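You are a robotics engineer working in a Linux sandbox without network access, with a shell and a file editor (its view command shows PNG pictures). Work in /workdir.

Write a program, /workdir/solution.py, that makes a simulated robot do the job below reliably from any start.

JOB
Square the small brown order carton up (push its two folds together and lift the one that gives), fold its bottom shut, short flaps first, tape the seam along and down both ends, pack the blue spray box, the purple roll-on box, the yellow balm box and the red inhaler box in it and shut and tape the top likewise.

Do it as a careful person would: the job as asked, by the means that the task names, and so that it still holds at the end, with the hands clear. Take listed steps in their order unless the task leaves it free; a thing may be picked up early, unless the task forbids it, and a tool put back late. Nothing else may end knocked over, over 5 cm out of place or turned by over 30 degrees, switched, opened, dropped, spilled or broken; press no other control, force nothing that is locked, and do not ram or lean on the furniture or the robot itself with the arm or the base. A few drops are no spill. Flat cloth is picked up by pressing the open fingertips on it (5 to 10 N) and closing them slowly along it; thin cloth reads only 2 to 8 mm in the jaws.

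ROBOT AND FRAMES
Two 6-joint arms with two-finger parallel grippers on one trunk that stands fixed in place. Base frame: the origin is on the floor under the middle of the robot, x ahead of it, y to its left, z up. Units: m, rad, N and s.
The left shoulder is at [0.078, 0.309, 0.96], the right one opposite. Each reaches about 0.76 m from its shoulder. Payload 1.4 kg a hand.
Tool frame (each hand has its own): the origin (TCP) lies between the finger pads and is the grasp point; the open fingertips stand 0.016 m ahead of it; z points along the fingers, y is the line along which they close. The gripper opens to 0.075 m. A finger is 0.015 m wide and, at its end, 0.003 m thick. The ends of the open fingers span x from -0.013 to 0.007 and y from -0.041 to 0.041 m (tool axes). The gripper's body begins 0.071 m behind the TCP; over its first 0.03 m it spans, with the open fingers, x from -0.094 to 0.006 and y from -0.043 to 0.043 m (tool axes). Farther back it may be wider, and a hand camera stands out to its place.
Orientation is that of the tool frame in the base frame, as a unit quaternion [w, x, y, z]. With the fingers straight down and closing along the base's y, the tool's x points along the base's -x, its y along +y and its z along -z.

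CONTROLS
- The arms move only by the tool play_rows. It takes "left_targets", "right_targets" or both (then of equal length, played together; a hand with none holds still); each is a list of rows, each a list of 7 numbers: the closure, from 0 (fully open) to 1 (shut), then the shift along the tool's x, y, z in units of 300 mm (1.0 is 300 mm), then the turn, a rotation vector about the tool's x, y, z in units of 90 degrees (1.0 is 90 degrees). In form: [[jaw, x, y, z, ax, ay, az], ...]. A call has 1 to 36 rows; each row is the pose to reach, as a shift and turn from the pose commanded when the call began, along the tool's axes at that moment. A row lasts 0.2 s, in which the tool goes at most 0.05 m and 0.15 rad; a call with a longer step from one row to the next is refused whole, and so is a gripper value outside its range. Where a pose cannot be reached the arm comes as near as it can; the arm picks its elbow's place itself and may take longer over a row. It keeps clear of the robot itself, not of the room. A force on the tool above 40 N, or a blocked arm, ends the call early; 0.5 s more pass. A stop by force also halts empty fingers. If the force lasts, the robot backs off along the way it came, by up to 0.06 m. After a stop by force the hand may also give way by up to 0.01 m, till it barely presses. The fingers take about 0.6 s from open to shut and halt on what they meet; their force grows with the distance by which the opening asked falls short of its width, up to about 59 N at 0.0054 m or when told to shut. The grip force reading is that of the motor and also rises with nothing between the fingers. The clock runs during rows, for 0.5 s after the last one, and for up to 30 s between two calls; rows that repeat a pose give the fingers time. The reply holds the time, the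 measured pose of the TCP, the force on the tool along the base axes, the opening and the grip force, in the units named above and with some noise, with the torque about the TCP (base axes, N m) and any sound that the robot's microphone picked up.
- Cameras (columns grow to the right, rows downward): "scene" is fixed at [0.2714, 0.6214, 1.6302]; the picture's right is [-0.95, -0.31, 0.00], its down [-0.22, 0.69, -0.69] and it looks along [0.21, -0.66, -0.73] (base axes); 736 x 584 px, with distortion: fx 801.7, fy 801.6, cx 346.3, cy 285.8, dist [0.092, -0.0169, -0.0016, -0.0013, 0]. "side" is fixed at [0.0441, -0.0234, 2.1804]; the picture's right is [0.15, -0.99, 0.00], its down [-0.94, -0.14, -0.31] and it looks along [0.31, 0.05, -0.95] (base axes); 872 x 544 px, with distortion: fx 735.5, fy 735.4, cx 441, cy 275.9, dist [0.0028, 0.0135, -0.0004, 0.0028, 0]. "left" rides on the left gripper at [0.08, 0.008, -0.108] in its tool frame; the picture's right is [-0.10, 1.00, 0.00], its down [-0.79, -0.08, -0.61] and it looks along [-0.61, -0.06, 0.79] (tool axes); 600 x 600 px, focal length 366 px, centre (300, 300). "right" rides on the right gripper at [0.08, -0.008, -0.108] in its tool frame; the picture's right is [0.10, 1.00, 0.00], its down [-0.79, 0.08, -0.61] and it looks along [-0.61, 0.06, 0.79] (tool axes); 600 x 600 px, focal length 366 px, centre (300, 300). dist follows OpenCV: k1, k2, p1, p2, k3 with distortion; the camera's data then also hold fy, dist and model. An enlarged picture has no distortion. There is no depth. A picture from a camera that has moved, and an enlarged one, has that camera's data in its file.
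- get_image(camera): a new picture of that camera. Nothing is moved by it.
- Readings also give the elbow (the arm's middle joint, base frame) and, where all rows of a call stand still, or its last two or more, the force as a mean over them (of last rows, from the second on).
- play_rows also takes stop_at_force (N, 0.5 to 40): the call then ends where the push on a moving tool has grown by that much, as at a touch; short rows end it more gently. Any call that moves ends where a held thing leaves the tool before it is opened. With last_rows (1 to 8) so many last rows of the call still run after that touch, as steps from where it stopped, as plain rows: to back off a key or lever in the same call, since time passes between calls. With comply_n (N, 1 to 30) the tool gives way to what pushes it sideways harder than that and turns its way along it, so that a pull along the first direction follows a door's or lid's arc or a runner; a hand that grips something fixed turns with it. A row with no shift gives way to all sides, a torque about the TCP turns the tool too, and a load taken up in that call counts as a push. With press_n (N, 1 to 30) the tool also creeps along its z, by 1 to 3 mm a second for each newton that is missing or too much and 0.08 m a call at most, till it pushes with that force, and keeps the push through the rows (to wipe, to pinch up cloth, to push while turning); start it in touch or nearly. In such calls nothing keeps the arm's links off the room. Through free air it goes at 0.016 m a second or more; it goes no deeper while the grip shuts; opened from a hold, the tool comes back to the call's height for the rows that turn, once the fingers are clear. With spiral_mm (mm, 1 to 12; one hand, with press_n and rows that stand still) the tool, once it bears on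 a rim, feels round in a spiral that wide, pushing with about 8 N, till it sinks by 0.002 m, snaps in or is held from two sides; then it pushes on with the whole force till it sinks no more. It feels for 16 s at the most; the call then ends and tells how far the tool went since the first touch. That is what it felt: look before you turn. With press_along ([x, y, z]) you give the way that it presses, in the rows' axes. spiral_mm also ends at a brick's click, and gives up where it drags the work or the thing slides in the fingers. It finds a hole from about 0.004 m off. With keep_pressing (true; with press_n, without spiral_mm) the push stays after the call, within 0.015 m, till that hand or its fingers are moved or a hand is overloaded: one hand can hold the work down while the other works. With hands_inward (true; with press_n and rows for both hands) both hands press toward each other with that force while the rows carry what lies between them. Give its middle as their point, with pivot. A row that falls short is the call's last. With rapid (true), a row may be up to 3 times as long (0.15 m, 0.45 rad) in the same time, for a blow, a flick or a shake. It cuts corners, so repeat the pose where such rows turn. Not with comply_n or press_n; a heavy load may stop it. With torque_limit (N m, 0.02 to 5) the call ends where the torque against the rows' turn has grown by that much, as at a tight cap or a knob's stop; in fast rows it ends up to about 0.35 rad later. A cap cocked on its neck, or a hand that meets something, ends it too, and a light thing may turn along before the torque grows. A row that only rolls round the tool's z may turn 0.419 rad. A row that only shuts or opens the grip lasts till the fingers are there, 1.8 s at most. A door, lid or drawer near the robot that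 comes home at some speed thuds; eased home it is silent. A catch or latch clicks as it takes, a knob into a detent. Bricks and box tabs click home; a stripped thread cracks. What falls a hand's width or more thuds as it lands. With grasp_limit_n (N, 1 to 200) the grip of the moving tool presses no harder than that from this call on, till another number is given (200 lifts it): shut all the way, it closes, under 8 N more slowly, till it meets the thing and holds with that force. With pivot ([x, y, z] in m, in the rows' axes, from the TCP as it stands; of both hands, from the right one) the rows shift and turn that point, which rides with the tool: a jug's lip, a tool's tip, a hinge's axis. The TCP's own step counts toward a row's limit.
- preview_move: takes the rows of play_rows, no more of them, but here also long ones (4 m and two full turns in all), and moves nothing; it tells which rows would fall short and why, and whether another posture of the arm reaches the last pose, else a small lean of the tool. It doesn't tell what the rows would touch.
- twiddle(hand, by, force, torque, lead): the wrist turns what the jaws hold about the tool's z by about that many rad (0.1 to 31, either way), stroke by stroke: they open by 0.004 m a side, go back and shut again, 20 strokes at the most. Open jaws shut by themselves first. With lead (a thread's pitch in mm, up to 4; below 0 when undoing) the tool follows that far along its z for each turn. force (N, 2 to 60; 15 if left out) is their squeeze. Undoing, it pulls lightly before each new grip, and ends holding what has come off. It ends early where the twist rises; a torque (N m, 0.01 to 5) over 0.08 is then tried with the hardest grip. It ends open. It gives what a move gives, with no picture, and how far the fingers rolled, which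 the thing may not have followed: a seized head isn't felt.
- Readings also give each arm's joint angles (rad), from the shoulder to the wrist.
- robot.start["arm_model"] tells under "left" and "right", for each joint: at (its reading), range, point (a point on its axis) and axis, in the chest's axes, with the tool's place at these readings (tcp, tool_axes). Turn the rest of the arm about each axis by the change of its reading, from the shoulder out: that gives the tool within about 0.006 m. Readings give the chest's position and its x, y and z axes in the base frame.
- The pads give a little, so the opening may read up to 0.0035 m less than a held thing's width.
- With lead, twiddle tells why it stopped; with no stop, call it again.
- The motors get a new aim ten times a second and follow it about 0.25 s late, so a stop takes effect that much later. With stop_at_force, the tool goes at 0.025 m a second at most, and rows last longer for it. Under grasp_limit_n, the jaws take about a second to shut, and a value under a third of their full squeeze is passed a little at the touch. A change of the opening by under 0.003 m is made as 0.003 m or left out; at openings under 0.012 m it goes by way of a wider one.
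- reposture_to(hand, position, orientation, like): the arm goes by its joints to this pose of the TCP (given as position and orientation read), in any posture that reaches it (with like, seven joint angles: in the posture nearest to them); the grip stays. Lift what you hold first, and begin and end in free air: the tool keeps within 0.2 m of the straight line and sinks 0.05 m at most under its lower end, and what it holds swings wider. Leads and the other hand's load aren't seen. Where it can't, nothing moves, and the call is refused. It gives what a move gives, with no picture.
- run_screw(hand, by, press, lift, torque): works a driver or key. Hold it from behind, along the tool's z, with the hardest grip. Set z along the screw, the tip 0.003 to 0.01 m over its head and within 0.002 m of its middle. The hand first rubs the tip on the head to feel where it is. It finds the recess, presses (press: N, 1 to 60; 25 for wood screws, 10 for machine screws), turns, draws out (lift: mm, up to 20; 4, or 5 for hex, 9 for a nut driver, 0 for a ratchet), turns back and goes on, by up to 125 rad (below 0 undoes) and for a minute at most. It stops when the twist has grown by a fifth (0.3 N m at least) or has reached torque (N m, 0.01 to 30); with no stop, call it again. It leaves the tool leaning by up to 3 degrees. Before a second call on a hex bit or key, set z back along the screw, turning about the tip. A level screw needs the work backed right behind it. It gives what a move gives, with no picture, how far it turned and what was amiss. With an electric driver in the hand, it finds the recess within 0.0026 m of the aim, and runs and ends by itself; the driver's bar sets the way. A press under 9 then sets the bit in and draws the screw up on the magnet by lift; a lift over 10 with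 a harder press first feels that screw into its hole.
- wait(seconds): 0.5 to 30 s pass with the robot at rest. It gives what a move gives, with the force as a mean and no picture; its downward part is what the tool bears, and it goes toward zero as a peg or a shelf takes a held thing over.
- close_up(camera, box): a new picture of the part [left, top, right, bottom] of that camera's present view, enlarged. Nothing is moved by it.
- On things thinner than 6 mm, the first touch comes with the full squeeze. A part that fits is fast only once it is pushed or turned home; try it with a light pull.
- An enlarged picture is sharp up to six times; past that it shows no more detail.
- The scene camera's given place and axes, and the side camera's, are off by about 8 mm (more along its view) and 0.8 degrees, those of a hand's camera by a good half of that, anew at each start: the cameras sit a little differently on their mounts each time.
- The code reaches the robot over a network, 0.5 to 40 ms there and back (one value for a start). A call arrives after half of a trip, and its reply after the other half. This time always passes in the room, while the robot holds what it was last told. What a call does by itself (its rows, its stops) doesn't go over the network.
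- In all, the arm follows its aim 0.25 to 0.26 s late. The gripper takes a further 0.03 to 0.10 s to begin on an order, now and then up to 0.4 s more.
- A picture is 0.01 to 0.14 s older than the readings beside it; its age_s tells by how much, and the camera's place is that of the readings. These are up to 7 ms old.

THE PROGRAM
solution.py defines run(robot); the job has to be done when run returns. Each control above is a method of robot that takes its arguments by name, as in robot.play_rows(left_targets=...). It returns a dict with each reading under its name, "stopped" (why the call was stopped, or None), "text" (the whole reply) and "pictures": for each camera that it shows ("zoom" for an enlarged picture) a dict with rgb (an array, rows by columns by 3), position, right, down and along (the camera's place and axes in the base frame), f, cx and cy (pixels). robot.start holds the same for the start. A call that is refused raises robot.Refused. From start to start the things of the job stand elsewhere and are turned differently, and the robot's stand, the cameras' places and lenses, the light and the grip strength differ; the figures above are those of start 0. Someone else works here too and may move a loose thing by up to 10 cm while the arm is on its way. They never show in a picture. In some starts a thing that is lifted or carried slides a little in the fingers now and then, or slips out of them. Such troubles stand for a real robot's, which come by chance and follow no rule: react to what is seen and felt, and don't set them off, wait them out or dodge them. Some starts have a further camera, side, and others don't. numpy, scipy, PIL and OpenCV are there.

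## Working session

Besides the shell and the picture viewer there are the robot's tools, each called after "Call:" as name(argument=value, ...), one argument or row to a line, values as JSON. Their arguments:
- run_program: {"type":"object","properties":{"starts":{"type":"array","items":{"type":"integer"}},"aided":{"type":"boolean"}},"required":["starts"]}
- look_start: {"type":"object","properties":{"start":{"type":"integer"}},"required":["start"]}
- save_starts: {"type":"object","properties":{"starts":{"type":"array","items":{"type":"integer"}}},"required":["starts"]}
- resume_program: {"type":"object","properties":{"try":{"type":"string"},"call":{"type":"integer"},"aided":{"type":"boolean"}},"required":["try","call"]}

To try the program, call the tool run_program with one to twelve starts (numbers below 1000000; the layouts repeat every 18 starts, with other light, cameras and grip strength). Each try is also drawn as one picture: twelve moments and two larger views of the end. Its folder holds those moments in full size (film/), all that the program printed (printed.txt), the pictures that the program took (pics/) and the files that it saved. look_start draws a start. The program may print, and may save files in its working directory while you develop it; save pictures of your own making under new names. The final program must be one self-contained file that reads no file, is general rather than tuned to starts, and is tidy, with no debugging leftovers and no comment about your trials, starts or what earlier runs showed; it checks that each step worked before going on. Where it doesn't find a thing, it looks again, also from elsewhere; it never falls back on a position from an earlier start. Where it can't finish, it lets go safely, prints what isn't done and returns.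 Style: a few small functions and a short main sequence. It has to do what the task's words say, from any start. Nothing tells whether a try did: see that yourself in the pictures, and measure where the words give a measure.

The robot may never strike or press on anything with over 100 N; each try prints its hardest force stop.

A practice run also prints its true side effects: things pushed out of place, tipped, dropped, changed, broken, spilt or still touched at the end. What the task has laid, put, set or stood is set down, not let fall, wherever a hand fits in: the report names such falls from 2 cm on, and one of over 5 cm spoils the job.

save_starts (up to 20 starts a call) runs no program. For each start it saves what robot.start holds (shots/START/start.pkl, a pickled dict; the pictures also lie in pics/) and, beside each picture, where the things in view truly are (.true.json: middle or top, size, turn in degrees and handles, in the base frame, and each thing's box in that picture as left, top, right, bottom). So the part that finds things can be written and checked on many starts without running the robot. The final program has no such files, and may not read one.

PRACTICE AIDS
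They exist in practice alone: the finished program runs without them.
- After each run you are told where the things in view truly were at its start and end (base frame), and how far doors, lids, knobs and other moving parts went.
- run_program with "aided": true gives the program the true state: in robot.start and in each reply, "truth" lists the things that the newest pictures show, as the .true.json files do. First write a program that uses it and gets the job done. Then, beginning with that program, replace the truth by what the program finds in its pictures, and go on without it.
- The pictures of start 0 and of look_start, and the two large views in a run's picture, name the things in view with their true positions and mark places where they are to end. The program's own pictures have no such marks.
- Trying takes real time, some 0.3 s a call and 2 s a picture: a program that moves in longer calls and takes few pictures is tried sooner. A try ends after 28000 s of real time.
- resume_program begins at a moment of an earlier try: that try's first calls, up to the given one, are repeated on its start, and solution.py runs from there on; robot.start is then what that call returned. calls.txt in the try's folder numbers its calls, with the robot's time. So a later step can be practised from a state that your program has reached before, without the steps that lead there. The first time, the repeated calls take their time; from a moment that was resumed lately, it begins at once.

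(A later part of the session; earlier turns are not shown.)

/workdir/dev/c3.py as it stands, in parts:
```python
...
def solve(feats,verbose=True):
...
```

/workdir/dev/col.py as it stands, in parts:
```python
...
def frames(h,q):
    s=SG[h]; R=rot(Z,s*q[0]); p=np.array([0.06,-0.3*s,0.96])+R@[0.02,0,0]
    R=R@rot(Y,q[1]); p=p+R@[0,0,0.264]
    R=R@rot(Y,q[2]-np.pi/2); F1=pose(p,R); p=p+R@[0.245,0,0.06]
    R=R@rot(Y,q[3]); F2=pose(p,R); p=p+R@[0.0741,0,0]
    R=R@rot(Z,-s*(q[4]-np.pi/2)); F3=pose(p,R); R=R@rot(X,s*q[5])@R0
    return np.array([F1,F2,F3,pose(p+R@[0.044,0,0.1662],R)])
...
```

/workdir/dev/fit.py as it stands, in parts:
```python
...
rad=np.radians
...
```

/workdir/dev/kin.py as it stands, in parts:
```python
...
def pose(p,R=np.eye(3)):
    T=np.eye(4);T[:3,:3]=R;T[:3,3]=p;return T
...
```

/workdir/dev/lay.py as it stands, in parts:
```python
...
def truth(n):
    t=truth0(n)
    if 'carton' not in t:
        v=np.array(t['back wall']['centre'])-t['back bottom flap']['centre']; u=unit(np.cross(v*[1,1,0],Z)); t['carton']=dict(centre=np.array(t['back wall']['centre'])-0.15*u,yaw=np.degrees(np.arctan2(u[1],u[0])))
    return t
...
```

View /workdir/v/a.png

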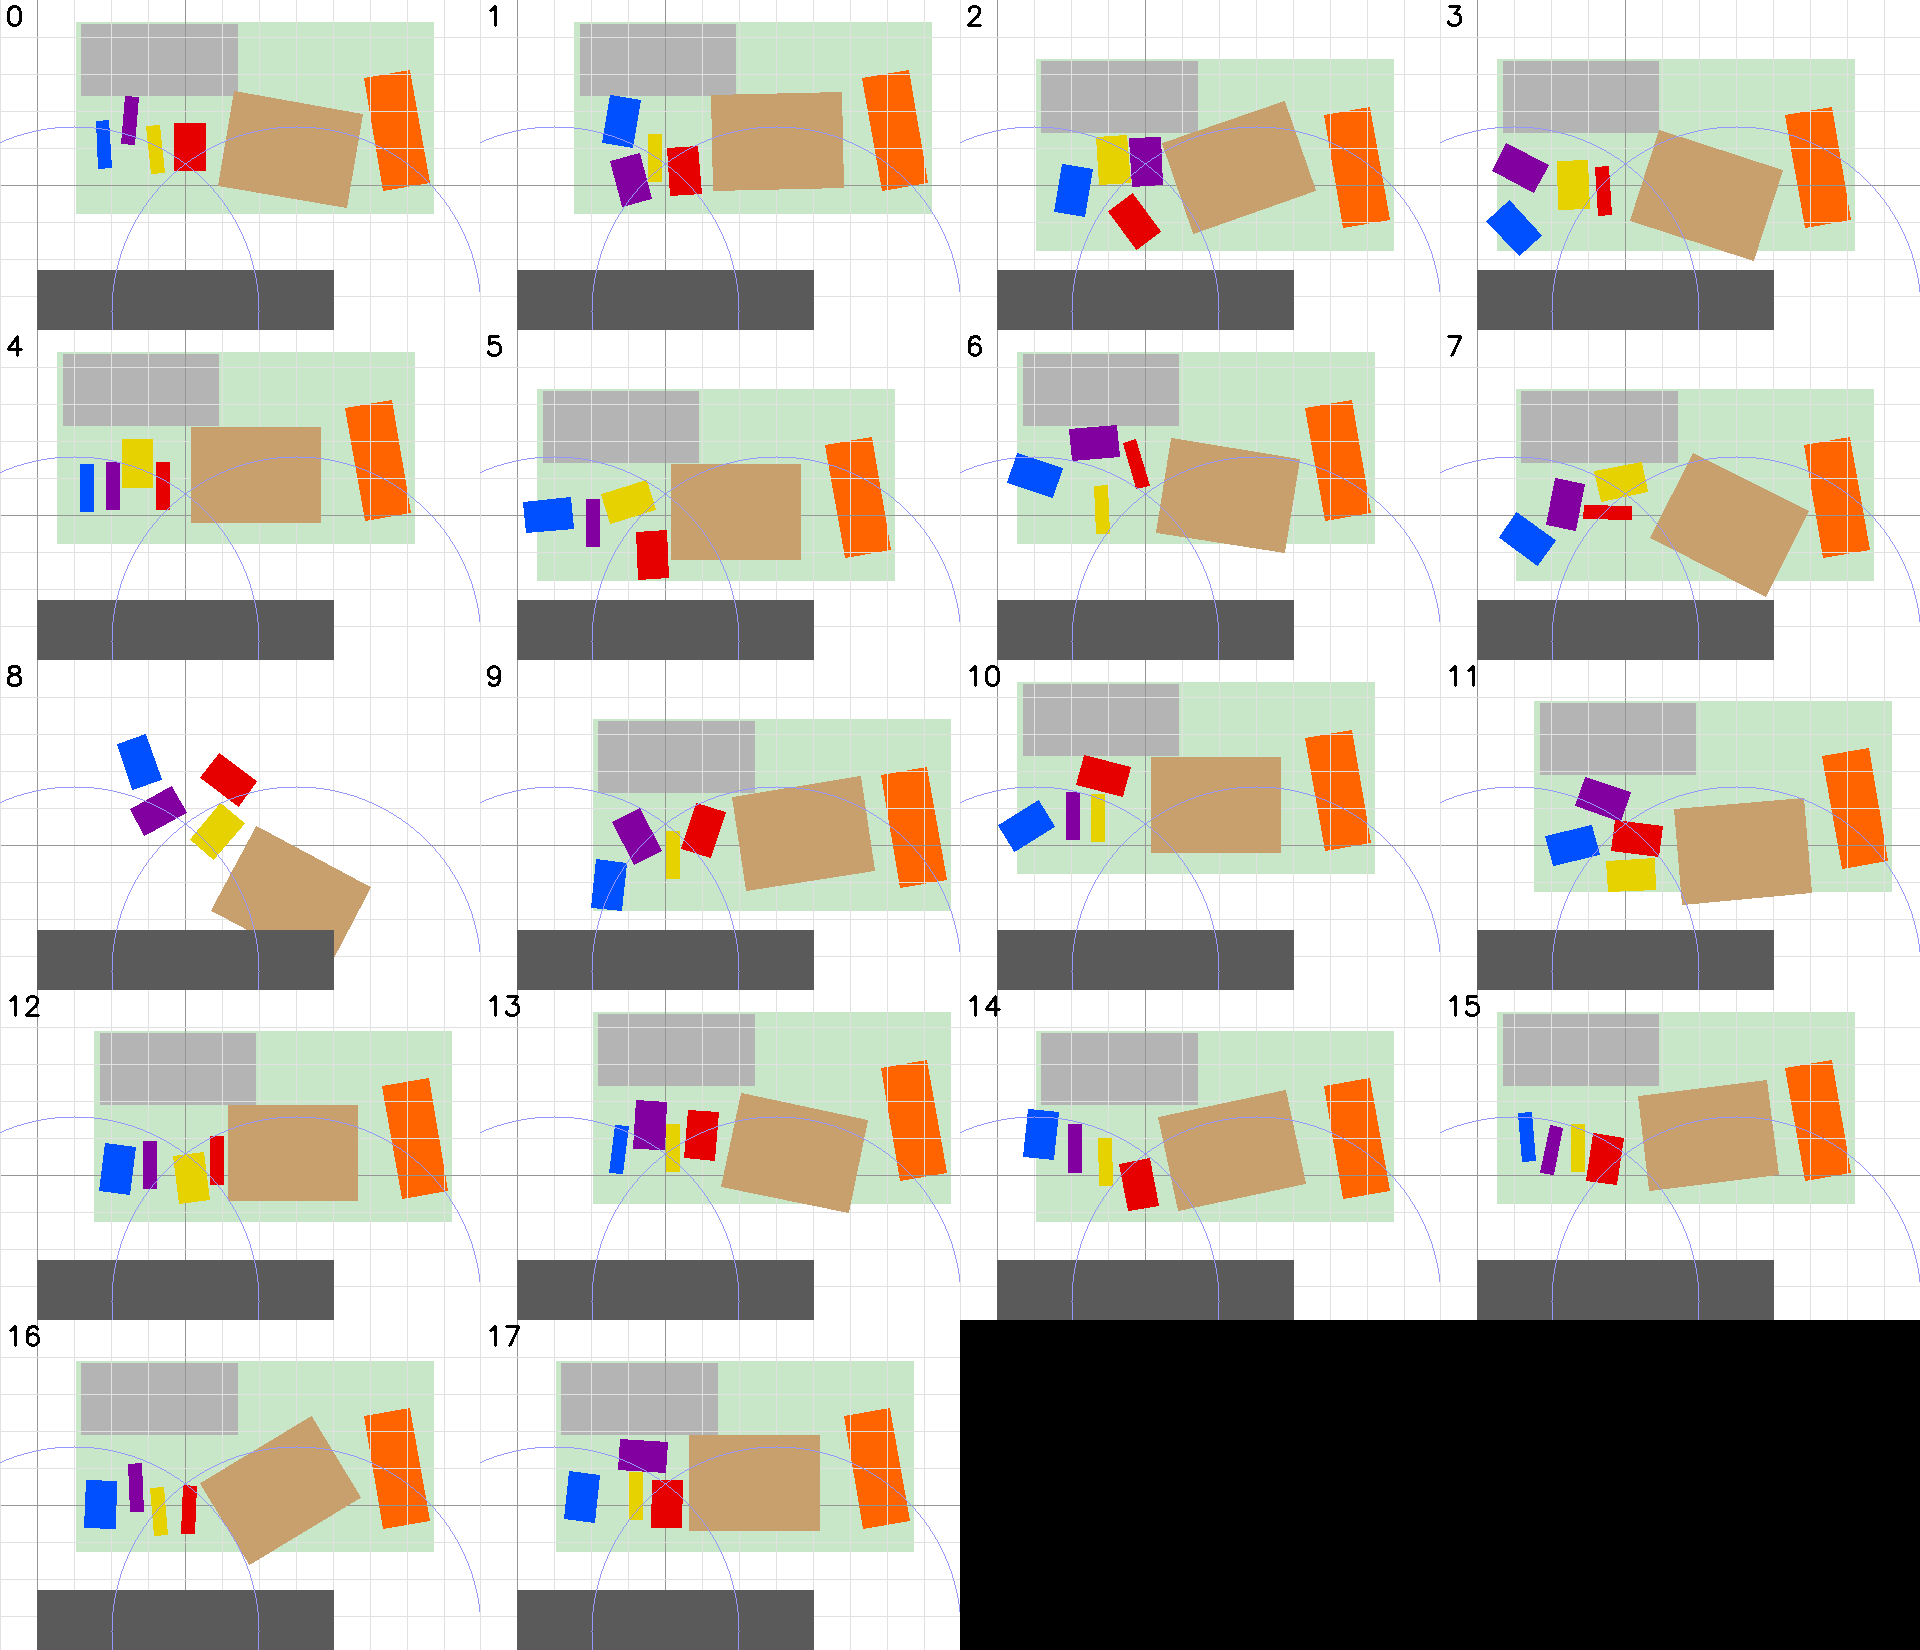

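```bash
cd /workdir
cd dev; python3 - <<'E'
from c3 import *
solve(('dir','base'))
E
```

```text
fk vs read [0.7  1.03 1.11 0.18 0.2  0.17]
('dir', 'base') chi med 2.14 tcp rms [1.3  1.64 1.02] rot [0.3  0.29 0.24]
    basep 0 [-3.21  3.06  1.57]
    basep 1 [ 8.57  3.05 -5.1 ]
    basep 2 [-1.81  2.23 -0.12]
    basep 3 [-9.41 -2.5  -0.65]
    baser 0 [ 0.47 -0.73 -0.06]
    baser 1 [ 0.07 -0.98 -0.05]
    baser 2 [ 0.32 -0.83 -0.01]
    baser 3 [ 0.09 -0.62 -0.03]
    camp 0 [-2.38  4.25 -4.18]
    camp 1 [3.06 1.68 0.89]
    camp 2 [ 0.74 -3.39 -1.41]
    camp 3 [-1.45  2.33 -2.88]
    camr 0 [ 0.02 -0.11 -0.16]
    camr 1 [-0.08 -0.12 -0.22]
    camr 2 [ 0.22 -0.62  0.09]
    camr 3 [-0.21 -0.22  0.04]
    dir 0 [0.1  0.08 0.   0.17 0.23 0.25]
    obj 0 [0.3  0.34 0.06]
    obj 1 [-0.62 -0.02 -0.15]
    off 0 [ 0.52  0.53  0.14 -1.65  0.25  0.53]
    off 1 [-0.43  0.56  0.22  2.02 -1.13 -4.77]
    off 2 [ 0.12  1.5  -1.17  0.76  0.01 -0.16]
    off 3 [-0.27  0.6   0.   -2.19 -0.69  2.7 ]
    tab 0 [-0.48]
```

```bash
cd /workdir; python3 - <<'E'
import pickle,numpy as np
s=pickle.load(open('shots/3/start.pkl','rb')); print([k for k in s]); print(s['arm_model']['right']); print({k:(v if k!='rgb' else v.shape) for k,v in s['pictures']['right'].items()}); print(s['right_orientation'],s['right_joint angles'])
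E
grep -h "blocked\|would meet\|out of reach\|short" runs/*/printed.txt | cut -c1-260 | sort | uniq -c | sort -rn | head -12
```

```text
['stopped', 'text', 't', 'left_position', 'left_orientation', 'left_contact_force', 'left_ft_torque', 'left_opening', 'left_gripper_force', 'left_joint angles', 'left_elbow', 'right_position', 'right_orientation', 'right_contact_force', 'right_ft_torque', 'right_opening', 'right_gripper_force', 'right_joint angles', 'right_elbow', 'chest position', 'chest axes', 'pictures', 'arm_model']
{'at': [0.73548, 0.22166, 0.0, 1.56451, 1.3535, 1.58563, 0.7189], 'range': [[-2.58309, 3.01942], [-1.53589, 2.05949], [0.0, 0.0], [0.03491, 3.05433], [-1.53589, 1.53589], [0.03491, 3.10669], [-2.05949, 2.05949]], 'point': [[0.06, -0.3, -0.0409], [0.0748, -0.2866, 0.0], [0.0748, -0.2866, 0.0], [0.1178, -0.2476, 0.2575], [0.3048, -0.0784, 0.2638], [0.3342, -0.0519, 0.1899], [0.3054, -0.0787, 0.1545]], 'axis': [[0.0, 0.0, 1.0], [-0.671, 0.7415, 0.0], [0.0, 0.0, 0.0], [-0.671, 0.7415, 0.0], [-0.671, 0.7415, 0.0], [-0.7415, -0.671, -0.002], [0.0115, -0.0097, -0.9999]], 'slides': [False, False, False, False, False, False, False], 'tcp': [0.2629, -0.0807, 0.023], 'tool_axes': [[-0.9998, -0.0166, -0.0113], [-0.0165, 0.9998, -0.0099], [0.0115, -0.0097, -0.9999]]}
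{'position': array([ 0.182 , -0.0888,  1.0911]), 'right': array([-0.1145,  0.9933, -0.0112]), 'down': array([0.7783, 0.0968, 0.6204]), 'along': array([ 0.6174,  0.0623, -0.7842]), 'f': 365.7, 'cx': 300.0, 'cy': 300.0, 'age_s': 0.029, 'rgb': (600, 600, 3)}
[0.005, -0.008, 1.0, -0.005] [0.735, 0.222, 0.0, 1.564, 1.353, 1.587, 0.719]
      2 RuntimeError: fell short
      2     if 'out of reach' in r['text'] and getattr(s,'strict',True): raise RuntimeError('fell short')
      1 {'stopped': None, 'text': 'left hand would fall short: row 3, 4, 5, 6, 7, 8, 9, 10 (row 3: the arm would meet the other arm; short by 0.052 m and 0.0 rad; no clear posture reaches the last pose from here; it does with the tool turned by [-0.192, 0.192, 0.0] ra
      1 {'stopped': None, 'text': 'left hand would fall short: row 1, 2, 3, 10 (row 1: the arm would meet the other arm; short by 0.034 m and 0.192 rad; no clear posture reaches the last pose from here; it does with the tool turned by [-0.332, -0.227, -0.332] rad abou
      1 right hand would fall short: row 1 (row 1: joint 4 at its end (1 is at the shoulder); short by 0.818 m and 0.0 rad; no clear posture reaches the last pose from here)
      1 STOP 43 stopped in row 4 (left hand): the arm was blocked (hand on something outside); the commanded pose is now the measured one
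      1 STOP 288 stopped in row 3 (left hand): the arm was blocked (hand on something outside); the commanded pose is now the measured one
      1    NOTE 84 ['left hand out of reach, approached as far as the arm can: row 1 (row 1: the arm would meet the other arm; short by 0.008 m and 0.0 rad)']
      1    NOTE 83 ['left hand out of reach, approached as far as the arm can: row 19 (row 19: the arm would meet the other arm; short by 0.009 m and 0.105 rad)']
      1    NOTE 143 ["left hand out of reach, approached as far as the arm can: row 17 (row 17: the arm would meet the robot's body; short by 0.009 m and 0.157 rad)"]
      1    NOTE 131 ["left hand out of reach, approached as far as the arm can: row 6 (row 6: the arm would meet the robot's body; short by 0.015 m and 0.0 rad)"]
      1    NOTE 101 ["left hand out of reach, approached as far as the arm can: row 5 (row 5: the arm can't take that pose from this posture; short by 0.004 m and 0.0 rad)"]
```

```bash
cd /workdir/dev; cat > c4.py <<'E'
from c3 import *
PLAY=rad([.09,.09,.03,.17,.22,.25])
def feats(o,geo,sb):
    p=o['T0'][:3,3]; J=o['J'].copy(); J[:3]+=np.cross(J[3:].T,p-o['F'][:3,3]).T; R=o['at'][:3,:3]
    y=np.r_[o['T'][:3,3]-p,rv(o['T'][:3,:3]@o['T0'][:3,:3].T)]+J@(PLAY*np.sign(o['q']-o['q0']))
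    f=[J[:,j]*(0.012 if j<3 else 0.04) for j in range(6)]; b=np.array([0.06,0.3*(1-2*(o['a']%2)),0.96])
    for j in range(3): f+=[np.r_[R[:,j],0,0,0]*0.003,np.r_[0,0,0,R[:,j]]*0.005,np.r_[np.eye(3)[j],0,0,0]*sb[0],np.r_[np.cross(np.eye(3)[j],p-b),np.eye(3)[j]]*sb[1]]
    if geo:
        F=list(frames(o['h'],o['q'])[:3]); q=o['q']; s=SG[o['h']]; F+=[pose(b,rot(Z,s*q[0])),pose(b,rot(Z,s*q[0])@rot(Y,q[1]))]
        for G in F:
            for j in range(3): f+=[np.r_[G[:3,j],0,0,0]*geo[0],np.r_[np.cross(G[:3,j],p-G[:3,3]),G[:3,j]]*geo[1]]
    return np.array(f).T,y
r=np.random.default_rng(0)
for geo,sb in ((0,(1e-5,1e-5)),(0,(.006,.01)),((.001,.002),(.006,.01)),((.002,.005),(.006,.01)),((.0001,.005),(.006,.01)),((.003,.0001),(.006,.01))):
    row=[]
    for n in (6,10,16):
        E=[]
        for a in range(4):
            S=[o for o in D if o['a']==a]; Fy=[feats(o,geo,sb) for o in S]
            for rep in range(10):
                k=r.permutation(len(S)); B=np.concatenate([S[i]['W']@Fy[i][0] for i in k[:n]])/1.5; y=np.concatenate([S[i]['W']@Fy[i][1] for i in k[:n]])/1.5; x=np.linalg.solve(B.T@B+np.eye(B.shape[1]),B.T@y)
                for i in k[n:]:
                    e=Fy[i][1]-Fy[i][0]@x; E.append(np.r_[e[:3]+np.cross(e[3:],S[i]['at'][:3,3]-S[i]['T0'][:3,3]),np.linalg.norm(S[i]['W']@e)/6**.5])
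        E=np.array(E); row.append('n%d %.2f mm chi %.2f'%(n,np.median(np.linalg.norm(E[:,:3],axis=1))*1000,np.median(E[:,3])))
    print(geo,sb,row)
E
python3 c4.py
```

```text
fk vs read [0.7  1.03 1.11 0.18 0.2  0.17]
0 (1e-05, 1e-05) ['n6 3.83 mm chi 4.23', 'n10 3.63 mm chi 4.13', 'n16 3.45 mm chi 3.89']
0 (0.006, 0.01) ['n6 2.29 mm chi 3.19', 'n10 2.07 mm chi 2.84', 'n16 2.08 mm chi 2.68']
(0.001, 0.002) (0.006, 0.01) ['n6 2.31 mm chi 3.12', 'n10 2.08 mm chi 2.90', 'n16 1.84 mm chi 2.70']
(0.002, 0.005) (0.006, 0.01) ['n6 2.39 mm chi 3.36', 'n10 2.14 mm chi 3.00', 'n16 2.03 mm chi 2.72']
(0.0001, 0.005) (0.006, 0.01) ['n6 2.32 mm chi 3.27', 'n10 2.05 mm chi 2.95', 'n16 2.06 mm chi 2.85']
(0.003, 0.0001) (0.006, 0.01) ['n6 2.33 mm chi 3.11', 'n10 2.03 mm chi 2.82', 'n16 2.00 mm chi 2.60']
```

```bash
cd /workdir; ls; ls dev; wc -l dev/*.py; ls runs | tail -20
```

```text
dev
pics
runs
shots
solution.py
start0
tools
v
__pycache__
c2.py
c3.py
c4.py
cal1.py
col.npy
col.py
fit.py
fitcol.py
gun.py
kin.py
lay.py
lib.py
mock.py
ops.py
s1.py
s2.py
solid.py
sph.py
t2.py
t3.py
t4.py
t5.py
t6.py
t7.py
t_lay.py
t_reach1.py
vis.py
   13 dev/c2.py
   47 dev/c3.py
   25 dev/c4.py
   37 dev/cal1.py
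   18 dev/col.py
   74 dev/fit.py
   43 dev/fitcol.py
    9 dev/gun.py
   51 dev/kin.py
   24 dev/lay.py
  152 dev/lib.py
   37 dev/mock.py
   15 dev/ops.py
   45 dev/s1.py
   36 dev/s2.py
   35 dev/solid.py
   26 dev/sph.py
    6 dev/t2.py
   10 dev/t3.py
   12 dev/t4.py
   29 dev/t5.py
   10 dev/t6.py
   15 dev/t7.py
   11 dev/t_lay.py
   20 dev/t_reach1.py
   33 dev/vis.py
  833 total
042_start3
043_start3
044_start3
045_start3
046_start3
047_start3
048_start3
049_start3
050_start3
051_start3
052_start3
053_start3
054_start3
055_start3
056_start3
057_start21
057_start3
057_start4
058_start3
058_start4
```

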